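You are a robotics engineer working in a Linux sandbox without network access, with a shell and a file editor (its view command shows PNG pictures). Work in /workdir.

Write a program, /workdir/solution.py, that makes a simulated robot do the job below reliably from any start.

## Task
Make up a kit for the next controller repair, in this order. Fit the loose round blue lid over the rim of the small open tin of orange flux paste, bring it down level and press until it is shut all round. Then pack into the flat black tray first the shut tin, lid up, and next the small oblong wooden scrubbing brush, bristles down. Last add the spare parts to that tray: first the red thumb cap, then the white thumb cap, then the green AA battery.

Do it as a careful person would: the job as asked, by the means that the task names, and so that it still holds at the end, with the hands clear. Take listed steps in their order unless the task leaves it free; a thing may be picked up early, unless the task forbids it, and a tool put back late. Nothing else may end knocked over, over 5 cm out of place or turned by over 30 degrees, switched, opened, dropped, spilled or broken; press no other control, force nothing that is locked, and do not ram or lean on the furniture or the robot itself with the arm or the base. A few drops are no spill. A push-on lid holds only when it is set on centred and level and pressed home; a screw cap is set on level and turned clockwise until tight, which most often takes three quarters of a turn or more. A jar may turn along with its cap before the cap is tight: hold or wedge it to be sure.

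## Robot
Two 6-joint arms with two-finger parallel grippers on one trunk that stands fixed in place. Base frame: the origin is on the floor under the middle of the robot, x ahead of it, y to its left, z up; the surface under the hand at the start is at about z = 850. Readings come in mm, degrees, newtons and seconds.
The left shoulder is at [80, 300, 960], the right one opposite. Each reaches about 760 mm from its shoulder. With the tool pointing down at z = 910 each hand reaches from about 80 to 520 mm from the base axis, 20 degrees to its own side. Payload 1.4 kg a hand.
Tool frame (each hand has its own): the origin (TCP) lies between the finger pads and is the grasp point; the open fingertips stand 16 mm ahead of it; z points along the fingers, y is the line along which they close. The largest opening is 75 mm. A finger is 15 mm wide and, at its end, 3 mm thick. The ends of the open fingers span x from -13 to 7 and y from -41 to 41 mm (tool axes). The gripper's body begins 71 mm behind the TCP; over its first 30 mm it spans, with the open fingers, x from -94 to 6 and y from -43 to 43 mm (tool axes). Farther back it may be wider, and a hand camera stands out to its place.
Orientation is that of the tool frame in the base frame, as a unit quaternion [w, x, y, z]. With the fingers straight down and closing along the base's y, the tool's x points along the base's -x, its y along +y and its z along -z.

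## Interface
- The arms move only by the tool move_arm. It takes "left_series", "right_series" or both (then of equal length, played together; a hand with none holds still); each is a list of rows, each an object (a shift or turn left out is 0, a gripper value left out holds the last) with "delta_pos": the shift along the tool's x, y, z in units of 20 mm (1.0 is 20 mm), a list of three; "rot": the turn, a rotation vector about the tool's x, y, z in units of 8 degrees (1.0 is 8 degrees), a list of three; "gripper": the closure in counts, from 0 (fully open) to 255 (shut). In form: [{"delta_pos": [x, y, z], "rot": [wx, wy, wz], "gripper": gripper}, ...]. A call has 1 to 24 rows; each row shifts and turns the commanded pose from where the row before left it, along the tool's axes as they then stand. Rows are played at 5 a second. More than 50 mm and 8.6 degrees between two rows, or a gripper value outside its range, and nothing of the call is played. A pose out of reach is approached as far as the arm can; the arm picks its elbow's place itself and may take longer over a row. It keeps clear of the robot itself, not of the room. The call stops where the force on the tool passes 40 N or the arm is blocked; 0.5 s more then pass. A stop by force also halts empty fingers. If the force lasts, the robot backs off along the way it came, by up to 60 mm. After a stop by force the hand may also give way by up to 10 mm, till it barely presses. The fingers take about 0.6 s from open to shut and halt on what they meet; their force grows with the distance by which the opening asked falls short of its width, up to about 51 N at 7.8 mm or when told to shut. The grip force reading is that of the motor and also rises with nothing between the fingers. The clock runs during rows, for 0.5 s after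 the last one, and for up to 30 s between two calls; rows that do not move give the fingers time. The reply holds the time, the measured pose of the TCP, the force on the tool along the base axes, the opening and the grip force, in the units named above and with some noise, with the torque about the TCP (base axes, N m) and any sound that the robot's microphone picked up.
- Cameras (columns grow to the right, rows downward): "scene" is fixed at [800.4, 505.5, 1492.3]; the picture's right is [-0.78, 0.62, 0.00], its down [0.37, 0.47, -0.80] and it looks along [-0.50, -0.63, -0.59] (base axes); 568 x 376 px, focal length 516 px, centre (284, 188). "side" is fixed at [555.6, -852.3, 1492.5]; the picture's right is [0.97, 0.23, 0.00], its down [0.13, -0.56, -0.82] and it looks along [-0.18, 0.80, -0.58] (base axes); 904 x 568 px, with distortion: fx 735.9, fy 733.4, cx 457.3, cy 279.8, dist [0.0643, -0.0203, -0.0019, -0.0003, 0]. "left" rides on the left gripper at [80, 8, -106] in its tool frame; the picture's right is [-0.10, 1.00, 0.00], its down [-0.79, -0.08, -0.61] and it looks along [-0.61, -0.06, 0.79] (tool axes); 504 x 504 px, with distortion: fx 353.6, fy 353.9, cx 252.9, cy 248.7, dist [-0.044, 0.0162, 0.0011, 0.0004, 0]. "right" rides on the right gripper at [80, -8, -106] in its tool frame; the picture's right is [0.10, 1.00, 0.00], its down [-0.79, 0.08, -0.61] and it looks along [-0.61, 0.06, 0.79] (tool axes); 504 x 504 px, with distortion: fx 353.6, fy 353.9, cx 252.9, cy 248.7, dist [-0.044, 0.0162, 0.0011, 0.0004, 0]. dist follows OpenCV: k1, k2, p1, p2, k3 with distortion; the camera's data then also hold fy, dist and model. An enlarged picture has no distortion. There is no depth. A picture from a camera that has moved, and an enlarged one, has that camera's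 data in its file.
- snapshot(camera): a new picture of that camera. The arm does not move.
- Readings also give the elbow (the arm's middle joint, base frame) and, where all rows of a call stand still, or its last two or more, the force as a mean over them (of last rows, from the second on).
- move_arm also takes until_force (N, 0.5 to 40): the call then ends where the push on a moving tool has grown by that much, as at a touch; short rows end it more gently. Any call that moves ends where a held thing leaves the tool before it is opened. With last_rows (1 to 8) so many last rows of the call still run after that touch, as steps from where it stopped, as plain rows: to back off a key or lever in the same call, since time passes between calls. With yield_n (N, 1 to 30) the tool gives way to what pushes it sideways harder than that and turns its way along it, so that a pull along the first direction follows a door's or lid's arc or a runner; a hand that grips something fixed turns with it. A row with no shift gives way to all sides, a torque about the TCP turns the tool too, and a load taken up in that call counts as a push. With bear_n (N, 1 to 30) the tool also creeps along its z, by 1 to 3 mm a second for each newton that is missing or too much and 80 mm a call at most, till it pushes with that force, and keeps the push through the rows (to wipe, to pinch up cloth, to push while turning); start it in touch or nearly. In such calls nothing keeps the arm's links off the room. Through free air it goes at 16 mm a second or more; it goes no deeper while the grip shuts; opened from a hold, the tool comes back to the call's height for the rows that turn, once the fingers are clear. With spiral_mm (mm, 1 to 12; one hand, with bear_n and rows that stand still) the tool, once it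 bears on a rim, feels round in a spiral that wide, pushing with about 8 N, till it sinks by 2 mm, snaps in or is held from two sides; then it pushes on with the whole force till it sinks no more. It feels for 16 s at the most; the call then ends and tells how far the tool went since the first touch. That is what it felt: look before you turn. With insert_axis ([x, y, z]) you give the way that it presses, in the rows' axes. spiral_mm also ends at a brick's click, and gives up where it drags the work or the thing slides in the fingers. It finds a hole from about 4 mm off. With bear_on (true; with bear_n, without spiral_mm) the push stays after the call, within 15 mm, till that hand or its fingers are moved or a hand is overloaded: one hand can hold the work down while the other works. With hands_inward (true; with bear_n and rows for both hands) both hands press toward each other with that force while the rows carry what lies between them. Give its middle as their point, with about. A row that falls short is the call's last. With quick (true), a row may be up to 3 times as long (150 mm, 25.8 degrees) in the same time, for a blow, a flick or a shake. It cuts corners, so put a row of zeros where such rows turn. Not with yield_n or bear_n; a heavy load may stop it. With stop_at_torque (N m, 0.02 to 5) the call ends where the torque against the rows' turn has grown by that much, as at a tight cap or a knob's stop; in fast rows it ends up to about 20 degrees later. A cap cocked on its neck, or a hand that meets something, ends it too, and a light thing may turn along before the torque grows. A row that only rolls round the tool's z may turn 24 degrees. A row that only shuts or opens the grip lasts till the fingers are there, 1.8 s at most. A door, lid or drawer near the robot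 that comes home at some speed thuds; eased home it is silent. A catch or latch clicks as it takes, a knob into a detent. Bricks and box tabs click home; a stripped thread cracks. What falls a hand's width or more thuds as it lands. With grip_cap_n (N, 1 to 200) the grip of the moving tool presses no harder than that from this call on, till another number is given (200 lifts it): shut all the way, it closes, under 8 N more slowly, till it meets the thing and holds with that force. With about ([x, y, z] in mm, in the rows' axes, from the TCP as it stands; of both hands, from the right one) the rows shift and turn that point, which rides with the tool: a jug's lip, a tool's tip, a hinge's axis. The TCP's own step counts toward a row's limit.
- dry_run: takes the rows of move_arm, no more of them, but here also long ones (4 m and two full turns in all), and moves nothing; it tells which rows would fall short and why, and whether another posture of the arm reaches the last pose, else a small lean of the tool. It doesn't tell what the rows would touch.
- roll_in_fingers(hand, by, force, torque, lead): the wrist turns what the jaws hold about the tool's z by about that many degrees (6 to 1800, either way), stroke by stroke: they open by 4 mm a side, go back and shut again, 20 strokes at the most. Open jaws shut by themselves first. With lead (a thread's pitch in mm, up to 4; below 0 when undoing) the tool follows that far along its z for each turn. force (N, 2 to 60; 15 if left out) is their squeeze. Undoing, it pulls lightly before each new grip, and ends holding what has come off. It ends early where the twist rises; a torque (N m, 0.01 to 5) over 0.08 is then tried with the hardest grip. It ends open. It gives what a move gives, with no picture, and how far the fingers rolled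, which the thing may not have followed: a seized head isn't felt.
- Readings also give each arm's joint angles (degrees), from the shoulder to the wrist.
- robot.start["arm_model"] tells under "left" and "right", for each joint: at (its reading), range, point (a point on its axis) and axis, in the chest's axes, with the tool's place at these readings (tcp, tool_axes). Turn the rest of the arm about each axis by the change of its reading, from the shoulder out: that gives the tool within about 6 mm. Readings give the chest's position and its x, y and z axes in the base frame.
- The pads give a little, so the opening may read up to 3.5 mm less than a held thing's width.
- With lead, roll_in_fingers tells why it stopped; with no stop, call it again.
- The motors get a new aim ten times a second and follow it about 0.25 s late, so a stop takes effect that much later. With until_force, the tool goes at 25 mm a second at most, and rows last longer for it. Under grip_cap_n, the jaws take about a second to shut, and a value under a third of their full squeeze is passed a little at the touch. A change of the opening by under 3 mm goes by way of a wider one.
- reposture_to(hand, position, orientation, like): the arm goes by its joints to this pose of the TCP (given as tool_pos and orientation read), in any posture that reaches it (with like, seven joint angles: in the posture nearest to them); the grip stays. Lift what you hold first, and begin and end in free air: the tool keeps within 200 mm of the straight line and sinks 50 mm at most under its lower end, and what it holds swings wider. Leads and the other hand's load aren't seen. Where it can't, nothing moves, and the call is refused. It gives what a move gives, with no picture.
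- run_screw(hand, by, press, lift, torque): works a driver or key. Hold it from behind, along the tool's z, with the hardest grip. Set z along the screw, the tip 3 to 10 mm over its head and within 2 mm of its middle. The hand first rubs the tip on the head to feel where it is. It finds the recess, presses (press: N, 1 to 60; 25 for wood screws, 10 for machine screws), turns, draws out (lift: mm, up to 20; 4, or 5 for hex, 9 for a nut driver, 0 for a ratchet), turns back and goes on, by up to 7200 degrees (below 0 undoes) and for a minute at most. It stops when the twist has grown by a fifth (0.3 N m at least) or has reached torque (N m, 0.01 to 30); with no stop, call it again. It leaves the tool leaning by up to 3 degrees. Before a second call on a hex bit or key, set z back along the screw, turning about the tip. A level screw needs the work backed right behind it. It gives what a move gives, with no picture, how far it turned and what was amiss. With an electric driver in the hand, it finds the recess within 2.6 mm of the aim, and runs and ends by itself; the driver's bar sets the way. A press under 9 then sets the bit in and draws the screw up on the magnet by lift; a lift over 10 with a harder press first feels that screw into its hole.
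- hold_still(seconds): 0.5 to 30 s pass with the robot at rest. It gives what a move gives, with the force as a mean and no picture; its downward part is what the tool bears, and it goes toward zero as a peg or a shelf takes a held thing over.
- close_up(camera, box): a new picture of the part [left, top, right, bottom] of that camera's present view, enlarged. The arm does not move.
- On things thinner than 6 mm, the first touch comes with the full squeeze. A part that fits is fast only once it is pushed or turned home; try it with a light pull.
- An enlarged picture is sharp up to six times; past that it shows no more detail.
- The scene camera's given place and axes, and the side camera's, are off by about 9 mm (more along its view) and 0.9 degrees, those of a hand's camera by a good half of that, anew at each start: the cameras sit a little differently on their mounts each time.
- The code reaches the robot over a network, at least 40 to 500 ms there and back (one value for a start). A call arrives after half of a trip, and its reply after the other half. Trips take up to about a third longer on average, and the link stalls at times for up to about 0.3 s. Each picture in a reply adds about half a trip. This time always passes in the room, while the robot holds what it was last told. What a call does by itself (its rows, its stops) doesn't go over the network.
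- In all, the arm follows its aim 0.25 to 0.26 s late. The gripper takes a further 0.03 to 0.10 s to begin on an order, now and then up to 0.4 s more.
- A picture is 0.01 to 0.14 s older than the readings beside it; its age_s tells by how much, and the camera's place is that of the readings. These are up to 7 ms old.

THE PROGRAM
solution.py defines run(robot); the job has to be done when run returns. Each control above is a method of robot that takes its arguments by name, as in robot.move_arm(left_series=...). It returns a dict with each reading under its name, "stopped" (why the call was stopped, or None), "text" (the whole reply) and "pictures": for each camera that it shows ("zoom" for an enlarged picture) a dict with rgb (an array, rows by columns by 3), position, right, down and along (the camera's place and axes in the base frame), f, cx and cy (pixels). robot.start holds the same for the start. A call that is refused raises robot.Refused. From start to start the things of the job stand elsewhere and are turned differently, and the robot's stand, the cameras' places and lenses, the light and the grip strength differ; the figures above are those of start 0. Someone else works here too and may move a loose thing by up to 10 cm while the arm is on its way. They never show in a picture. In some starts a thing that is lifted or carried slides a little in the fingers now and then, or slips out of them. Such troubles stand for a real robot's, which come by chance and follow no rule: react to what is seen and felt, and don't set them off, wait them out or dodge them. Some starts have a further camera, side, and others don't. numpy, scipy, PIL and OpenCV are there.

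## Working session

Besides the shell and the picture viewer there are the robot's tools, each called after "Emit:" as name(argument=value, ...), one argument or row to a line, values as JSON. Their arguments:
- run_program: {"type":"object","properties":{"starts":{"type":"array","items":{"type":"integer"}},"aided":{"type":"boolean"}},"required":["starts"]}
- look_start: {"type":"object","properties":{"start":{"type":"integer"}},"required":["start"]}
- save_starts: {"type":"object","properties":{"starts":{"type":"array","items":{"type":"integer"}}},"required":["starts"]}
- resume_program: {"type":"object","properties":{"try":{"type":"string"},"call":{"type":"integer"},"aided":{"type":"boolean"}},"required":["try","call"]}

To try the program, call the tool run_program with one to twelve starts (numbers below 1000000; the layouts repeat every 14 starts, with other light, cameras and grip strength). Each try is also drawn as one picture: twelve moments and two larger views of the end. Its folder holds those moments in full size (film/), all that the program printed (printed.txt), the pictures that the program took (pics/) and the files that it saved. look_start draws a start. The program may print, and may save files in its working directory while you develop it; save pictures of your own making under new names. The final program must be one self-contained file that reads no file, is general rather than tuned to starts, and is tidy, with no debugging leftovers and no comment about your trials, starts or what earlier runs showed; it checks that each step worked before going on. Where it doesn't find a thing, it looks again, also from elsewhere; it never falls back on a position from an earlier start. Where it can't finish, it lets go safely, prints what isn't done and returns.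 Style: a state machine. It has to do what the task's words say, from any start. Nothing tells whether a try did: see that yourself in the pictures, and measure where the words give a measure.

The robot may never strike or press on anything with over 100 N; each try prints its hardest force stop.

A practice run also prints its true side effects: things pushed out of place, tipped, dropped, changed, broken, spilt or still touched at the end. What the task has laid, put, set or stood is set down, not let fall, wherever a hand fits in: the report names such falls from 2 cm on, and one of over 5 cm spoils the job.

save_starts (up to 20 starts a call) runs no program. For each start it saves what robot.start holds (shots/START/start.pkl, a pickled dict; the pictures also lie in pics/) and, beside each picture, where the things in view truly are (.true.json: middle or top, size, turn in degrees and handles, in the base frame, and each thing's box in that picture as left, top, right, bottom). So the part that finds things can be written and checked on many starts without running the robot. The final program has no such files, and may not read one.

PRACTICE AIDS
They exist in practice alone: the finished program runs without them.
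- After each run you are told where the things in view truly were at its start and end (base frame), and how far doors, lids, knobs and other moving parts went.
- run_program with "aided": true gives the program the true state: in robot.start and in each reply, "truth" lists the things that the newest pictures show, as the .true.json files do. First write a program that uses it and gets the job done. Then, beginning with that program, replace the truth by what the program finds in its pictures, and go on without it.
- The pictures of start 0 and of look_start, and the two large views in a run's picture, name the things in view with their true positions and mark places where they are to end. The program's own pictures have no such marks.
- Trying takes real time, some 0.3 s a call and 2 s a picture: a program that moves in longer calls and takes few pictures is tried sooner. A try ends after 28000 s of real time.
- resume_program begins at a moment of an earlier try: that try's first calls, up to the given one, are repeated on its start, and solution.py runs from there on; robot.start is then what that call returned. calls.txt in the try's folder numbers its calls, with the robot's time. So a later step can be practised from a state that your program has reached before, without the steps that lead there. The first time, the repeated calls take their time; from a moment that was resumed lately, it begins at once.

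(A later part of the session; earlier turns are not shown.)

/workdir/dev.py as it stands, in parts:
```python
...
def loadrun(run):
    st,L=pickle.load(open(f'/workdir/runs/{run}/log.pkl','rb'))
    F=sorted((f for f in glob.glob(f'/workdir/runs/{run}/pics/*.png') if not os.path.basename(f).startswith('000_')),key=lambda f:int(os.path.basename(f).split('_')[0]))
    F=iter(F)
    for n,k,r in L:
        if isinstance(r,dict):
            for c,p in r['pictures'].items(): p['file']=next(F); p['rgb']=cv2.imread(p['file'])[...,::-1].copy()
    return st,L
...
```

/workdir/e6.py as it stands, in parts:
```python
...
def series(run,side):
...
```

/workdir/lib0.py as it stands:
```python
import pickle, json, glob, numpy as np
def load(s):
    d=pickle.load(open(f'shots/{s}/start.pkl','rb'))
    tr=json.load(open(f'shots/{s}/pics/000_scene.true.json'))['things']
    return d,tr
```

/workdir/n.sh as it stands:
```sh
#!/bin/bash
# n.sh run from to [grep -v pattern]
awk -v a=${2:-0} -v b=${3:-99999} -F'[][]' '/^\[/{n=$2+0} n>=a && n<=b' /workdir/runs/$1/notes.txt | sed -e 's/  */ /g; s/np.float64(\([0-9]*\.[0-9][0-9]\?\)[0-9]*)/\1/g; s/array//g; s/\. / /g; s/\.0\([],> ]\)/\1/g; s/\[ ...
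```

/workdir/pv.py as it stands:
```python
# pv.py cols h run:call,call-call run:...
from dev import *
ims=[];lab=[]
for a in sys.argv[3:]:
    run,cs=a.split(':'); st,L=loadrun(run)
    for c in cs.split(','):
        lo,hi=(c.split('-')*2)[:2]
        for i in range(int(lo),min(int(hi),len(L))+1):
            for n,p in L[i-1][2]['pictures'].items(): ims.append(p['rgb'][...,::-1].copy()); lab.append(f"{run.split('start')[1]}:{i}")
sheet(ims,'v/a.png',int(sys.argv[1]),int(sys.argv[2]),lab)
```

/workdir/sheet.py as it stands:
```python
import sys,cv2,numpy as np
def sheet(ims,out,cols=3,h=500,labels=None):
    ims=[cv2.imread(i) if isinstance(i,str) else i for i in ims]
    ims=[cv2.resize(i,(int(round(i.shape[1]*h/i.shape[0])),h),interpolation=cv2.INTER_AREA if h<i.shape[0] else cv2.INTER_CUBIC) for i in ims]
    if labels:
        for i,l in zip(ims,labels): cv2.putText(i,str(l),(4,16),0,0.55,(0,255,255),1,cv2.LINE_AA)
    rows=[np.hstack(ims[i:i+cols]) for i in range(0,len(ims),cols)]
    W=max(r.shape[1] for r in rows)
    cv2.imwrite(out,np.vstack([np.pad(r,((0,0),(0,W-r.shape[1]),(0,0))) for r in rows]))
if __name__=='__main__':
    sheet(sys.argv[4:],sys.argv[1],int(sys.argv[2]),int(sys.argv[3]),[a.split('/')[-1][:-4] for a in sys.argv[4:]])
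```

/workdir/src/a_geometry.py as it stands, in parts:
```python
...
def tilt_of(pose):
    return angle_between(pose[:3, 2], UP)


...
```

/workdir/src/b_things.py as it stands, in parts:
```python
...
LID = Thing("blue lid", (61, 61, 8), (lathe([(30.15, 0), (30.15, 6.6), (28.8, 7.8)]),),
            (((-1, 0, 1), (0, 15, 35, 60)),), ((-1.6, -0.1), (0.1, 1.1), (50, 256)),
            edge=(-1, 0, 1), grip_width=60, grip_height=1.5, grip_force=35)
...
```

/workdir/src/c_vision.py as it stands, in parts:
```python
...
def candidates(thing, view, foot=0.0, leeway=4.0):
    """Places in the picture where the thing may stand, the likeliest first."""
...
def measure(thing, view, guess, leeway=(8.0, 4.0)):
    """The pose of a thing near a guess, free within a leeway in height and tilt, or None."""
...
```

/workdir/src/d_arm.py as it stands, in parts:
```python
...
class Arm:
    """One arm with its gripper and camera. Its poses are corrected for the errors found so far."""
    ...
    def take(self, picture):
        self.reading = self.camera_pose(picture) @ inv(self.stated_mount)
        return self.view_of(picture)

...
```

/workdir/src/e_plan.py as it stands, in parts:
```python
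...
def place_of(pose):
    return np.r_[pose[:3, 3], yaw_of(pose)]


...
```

```bash
cd /workdir; for s in 0 3; do ./n.sh 007_start$s 0 999 | grep -E ' tray |slot' | cut -c1-130; done; python3 pv.py 5 380 007_start0:$(./n.sh 007_start0 | grep -E ' tray \[' | sed 's/\].*//; s/\[//' | paste -sd,) 007_start3:$(./n.sh 007_start3 | grep -E ' tray \[' | sed 's/\].*//; s/\[//' | paste -sd,)
```

```text
[172] tray [573.5 -21.6 0 87] [0.4 0.8 0.9 0.2] <tray@172 [570 -20 856] yaw -90 tilt 0 z [850 862]>
[186] slot [593.3 -55.5 2 24.7] -1.63
[189] tray [575 -21.6 0 89] [0.4 0.2 0.3 0] <tray@189 [570 -20 856] yaw -90 tilt 0 z [850 862]>
[189] tray wide [579.8 -17.5 0 179] [0.3 0 0.4 0.3]
[189] SETBACK the tray is not to be seen <lid@189 [594 -52 912] yaw -109 tilt 2 z [907 916]>
[212] slot [539 -11.7 2 31.4] 1.16
[215] tray [570.5 -21.6 0 90] [0.5 0.4 0.7 0.2] <tray@215 [570 -20 856] yaw -90 tilt 0 z [850 862]>
[215] tray wide [572.5 -21.6 0 89] [0.5 0.4 0.7 0.2]
[242] slot [504.4 31.3 2 -6.5] 0.19
[245] tray [570.4 -15.6 0 91] [0.5 0.7 0.4 0.6] <tray@245 [570 -20 856] yaw -90 tilt 0 z [850 862]>
[270] slot [543 -69 2 -29.2] 0.13
[273] tray [573 -26.2 0 88] [0.5 0.3 0.4 0.3] <tray@273 [570 -20 856] yaw -90 tilt 0 z [850 862]>
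[273] tray wide [573.4 -25.8 0 88] [0.5 0.3 0.4 0.3]
[302] slot [624.9 10 2 28.2] 0.60
[304] tray [573.6 -15.7 0 87] [0 0.2 0.9 0] <tray@304 [570 -20 856] yaw -90 tilt 0 z [850 862]>
[304] tray wide [575.1 -16.3 0 88] [0 0.2 0.9 0]
[304] SETBACK the tray is not to be seen <battery@304 [617 13 908] yaw -150 tilt 40 z [898 919]>
[95] tray [572.6 -21.7 0 87] [0.2 0.8 1 0.2] <tray@95 [570 -20 856] yaw -90 tilt 0 z [850 862]>
[111] slot [599.6 -56 2 11] -1.62
[114] tray [568.1 -21.7 0 89] [0.2 0.3 0.6 0] <tray@114 [570 -20 856] yaw -90 tilt 0 z [850 862]>
[114] tray wide [572.6 -17.7 0 -1] [0 0.6 0.2 0.3]
[141] slot [523.9 -45.3 2 59.1] 1.45
[144] tray [575.6 -17.3 0 89] [0.1 0.2 0.7 0.8] <tray@144 [570 -20 856] yaw -90 tilt 0 z [850 862]>
[144] tray wide [575.6 -16.7 0 90] [0.1 0.2 0.7 0.8]
[144] SETBACK the tray is not to be seen <brush@144 [522 -40 914] yaw 59 tilt 1 z [897 932]>
[170] slot [512.2 23.4 2 -5] 0.00
[173] tray [566.3 -12.7 0 92] [0.1 0.7 0.5 0.5] <tray@173 [570 -20 856] yaw -90 tilt 0 z [850 862]>
[173] tray wide [565.1 -13.3 0 93] [0.1 0.5 0.5 0.5]
[203] slot [564.4 40.1 2 8.1] 0.09
[206] tray [573.7 -10.8 0 93] [0.6 0.4 0.3 0] <tray@206 [570 -20 856] yaw -90 tilt 0 z [850 862]>
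[206] tray wide [575.3 -11.3 0 94] [0.6 0.3 0.3 0]
[233] slot [622.2 29.7 2 -40.9] 1.76
[235] tray [571 -15.5 0 94] [0.3 0.1 0.9 0] <tray@235 [570 -20 856] yaw -90 tilt 0 z [850 862]>
[235] tray wide [575.6 -18.3 0 2] [0 0.9 0.3 0.1]
```

View /workdir/v/a.png

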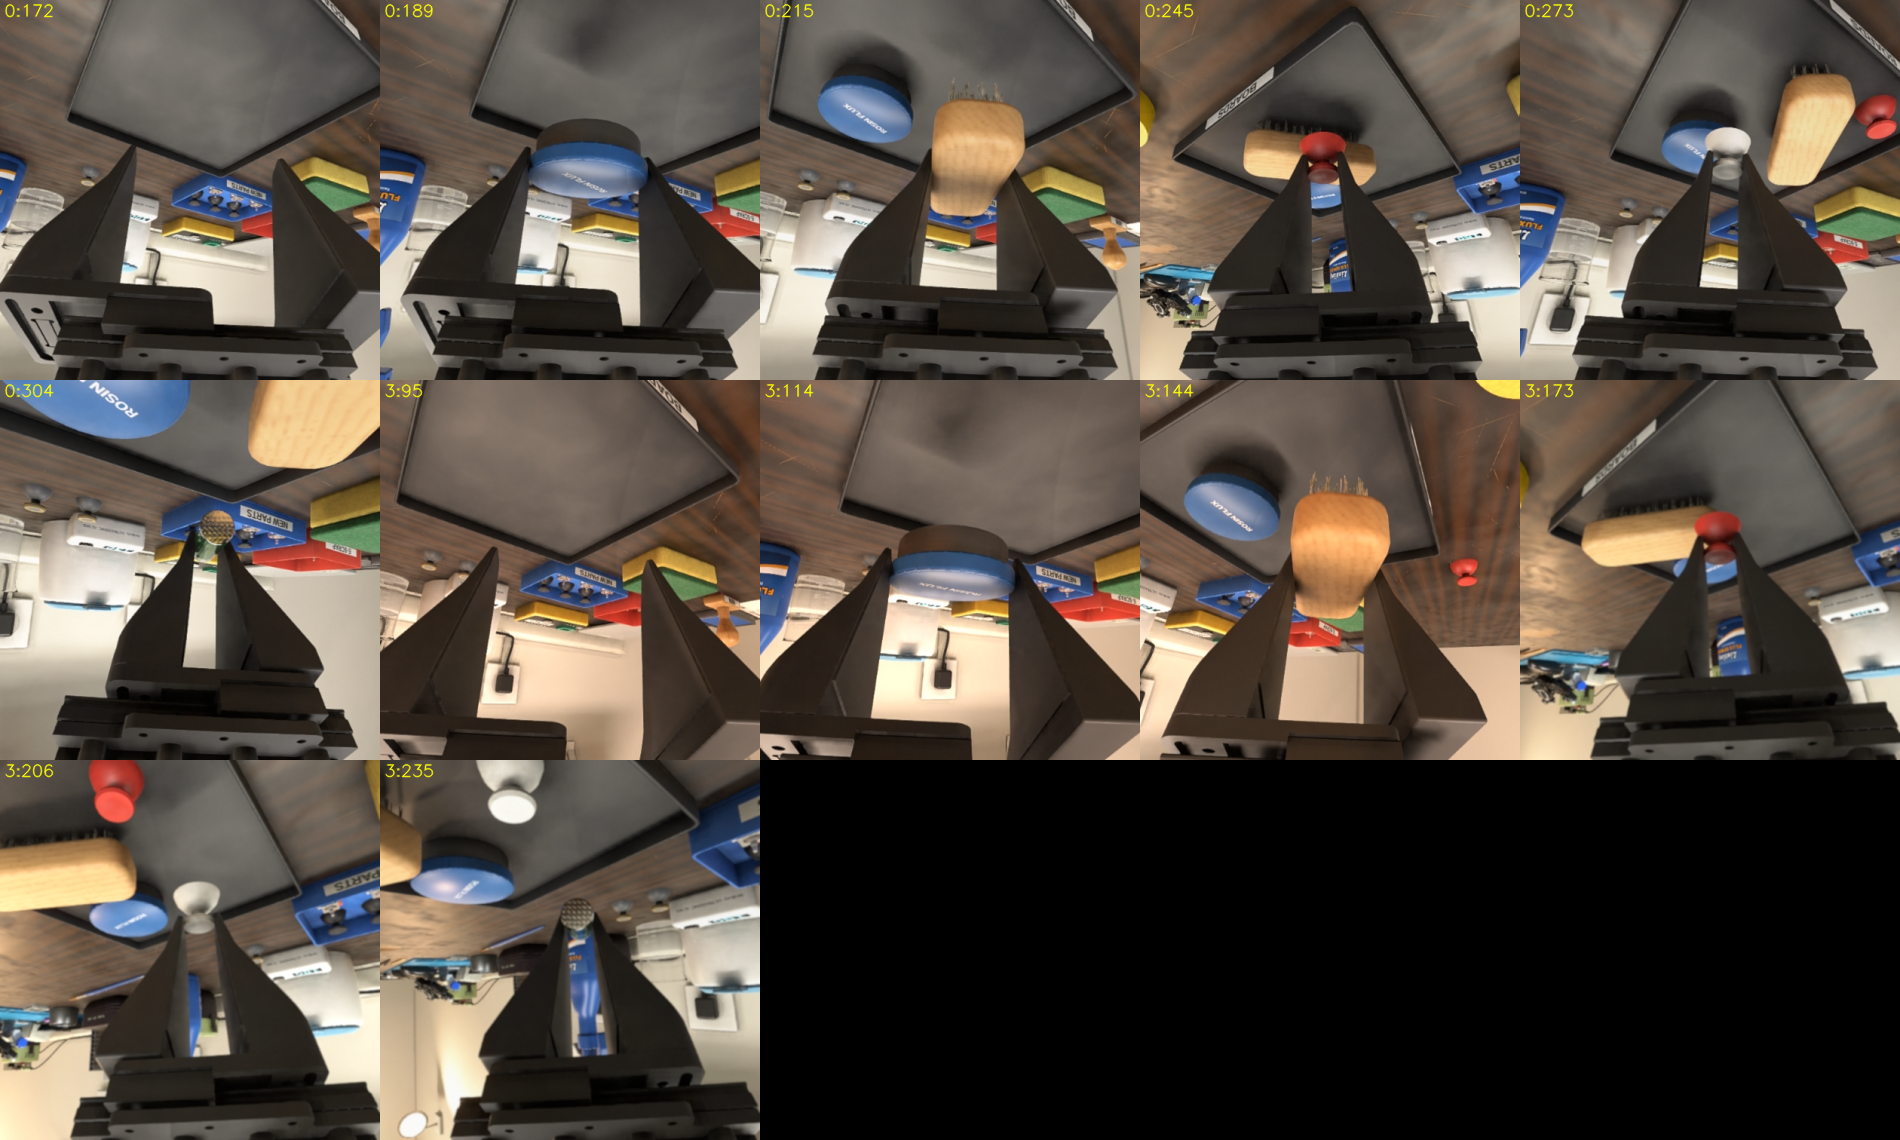

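```bash
cd /workdir; cat > e7.py <<'E'
from e6 import *
np.set_printoptions(precision=2,sign=' ',floatmode='fixed')
for run,side in (('007_start0','right'),('007_start0','left'),('007_start3','right'),('007_start3','left'),('007_start8','right'),('010_start8','right'),('004_start7','right'),('004_start11','right')):
    S=[o for o in series(run,side) if o[6] and abs(o[2]).max()<2]
    lag=np.array([o[2] for o in S]); dq=np.array([o[5] for o in S]); n=np.array([o[6] for o in S])
    up=np.array([np.median(lag[dq[:,j]>.8,j]) for j in range(6)]); dn=np.array([np.median(lag[dq[:,j]<-.8,j]) for j in range(6)])
    sd=np.array([np.median(abs(lag[dq[:,j]>.8,j]-up[j]))*1.5 for j in range(6)])
    print(run,side,len(S),'half',(up-dn)/2,'mid',(up+dn)/2,'sd',sd)
E
python3 e7.py 2>&1 | grep -v -i warn
cat > e8.py <<'E'
from dev import *
class R:
    def __init__(s,st): s.start=st
st,L=loadrun('007_start0'); arm=Arm(R(st),'right'); arm.mount_fits=[np.array([-8.6,3.4,1.9,.2,-.2,0])]
for c in (47,50,53):
    v=arm.take(L[c-1][2]['pictures']['right']); z=arm.take(L[c][2]['pictures']['zoom'])
    for lw in (4,10,20):
        cs=candidates(LID,v,0,lw)
        m=measure(LID,z,cs[0].pose,(12,8))
        print(c,lw,place_of(cs[0].pose),round(cs[0].misfit,2),m and (place_of(m.pose),round(tilt_of(m.pose),1),round(m.misfit,2)))
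E
python3 e8.py
```

```text
007_start0 right 46 half [ 0.14  0.75  0.38  0.21  0.30  0.25] mid [-0.04 -0.15 -0.17 -0.25  0.04  0.06] sd [ 0.00  0.16  0.29  0.11  0.17  0.18]
007_start0 left 25 half [ 0.10  0.71  0.42  0.24 -0.08  0.39] mid [-0.03 -0.25 -0.10 -0.23 -0.01  0.06] sd [ 0.02  0.38  0.20  0.20  0.12  0.32]
007_start3 right 63 half [ 0.08  0.78  0.51  0.25  0.21  0.26] mid [-0.04 -0.21 -0.20 -0.47  0.07 -0.08] sd [ 0.19  0.19  0.46  0.39  0.12  0.29]
007_start3 left 65 half [ 0.14  0.54  0.35  0.37  0.27  0.11] mid [-0.26 -0.04 -0.44 -0.09  0.44 -0.03] sd [ 0.24  0.45  0.48  0.48  0.26  0.11]
007_start8 right 22 half [ 0.09  0.46  0.26  0.07  0.22  0.39] mid [ 0.08 -0.05  0.03 -0.14 -0.09 -0.03] sd [ 0.09  0.07  0.40  0.24  0.00  0.15]
010_start8 right 49 half [ 0.20  0.64  0.50  0.18  0.28  0.24] mid [ 0.11  0.03 -0.25  0.19 -0.19  0.02] sd [ 0.07  0.26  0.34  0.17  0.01  0.20]
Traceback (most recent call last):
  File "/workdir/e7.py", line 4, in <module>
    S=[o for o in series(run,side) if o[6] and abs(o[2]).max()<2]
                  ~~~~~~^^^^^^^^^^
  File "/workdir/e6.py", line 5, in series
    st,L=pickle.load(open(f'/workdir/runs/{run}/log.pkl','rb'))
    ^^^^
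ValueError: too many values to unpack (expected 2)
47 4 [ 467.6 -288.5    1.1    0. ] 0.63 (array([ 455.3, -292.6,   17.6,   -0. ]), np.float64(8.8), np.float64(0.0))
47 10 [ 460.2 -291.4   11.5    0. ] 0.4 (array([ 455.3, -292.6,   17.6,   -0.1]), np.float64(8.8), np.float64(0.0))
47 20 [ 457.9 -292.    15.3    0. ] 0.4 (array([ 455.3, -292.6,   17.6,   -0. ]), np.float64(8.8), np.float64(0.0))
50 4 [ 468.8 -287.9    0.8    0. ] 0.67 (array([ 459.7, -290.5,   12.2,    0. ]), np.float64(6.6), np.float64(0.6))
50 10 [ 461.1 -290.8   11.     0. ] 0.46 (array([ 455.3, -292.5,   18.1,   -0. ]), np.float64(8.8), np.float64(0.0))
50 20 [ 458.7 -291.5   14.7    0. ] 0.42 (array([ 455.3, -292.5,   18.1,   -0. ]), np.float64(8.8), np.float64(0.0))
53 4 [ 466.  -290.5    3.4    0. ] 0.78 (array([ 455.3, -294.2,   17.1,   -0.1]), np.float64(9.1), np.float64(0.0))
53 10 [ 460.5 -293.1   11.4    0. ] 0.46 (array([ 455.3, -294.2,   17.1,   -0.1]), np.float64(9.1), np.float64(0.0))
53 20 [ 456.5 -293.8   17.1   -0. ] 0.49 (array([ 455.3, -294.2,   17.1,   -0.1]), np.float64(9.1), np.float64(0.0))
```

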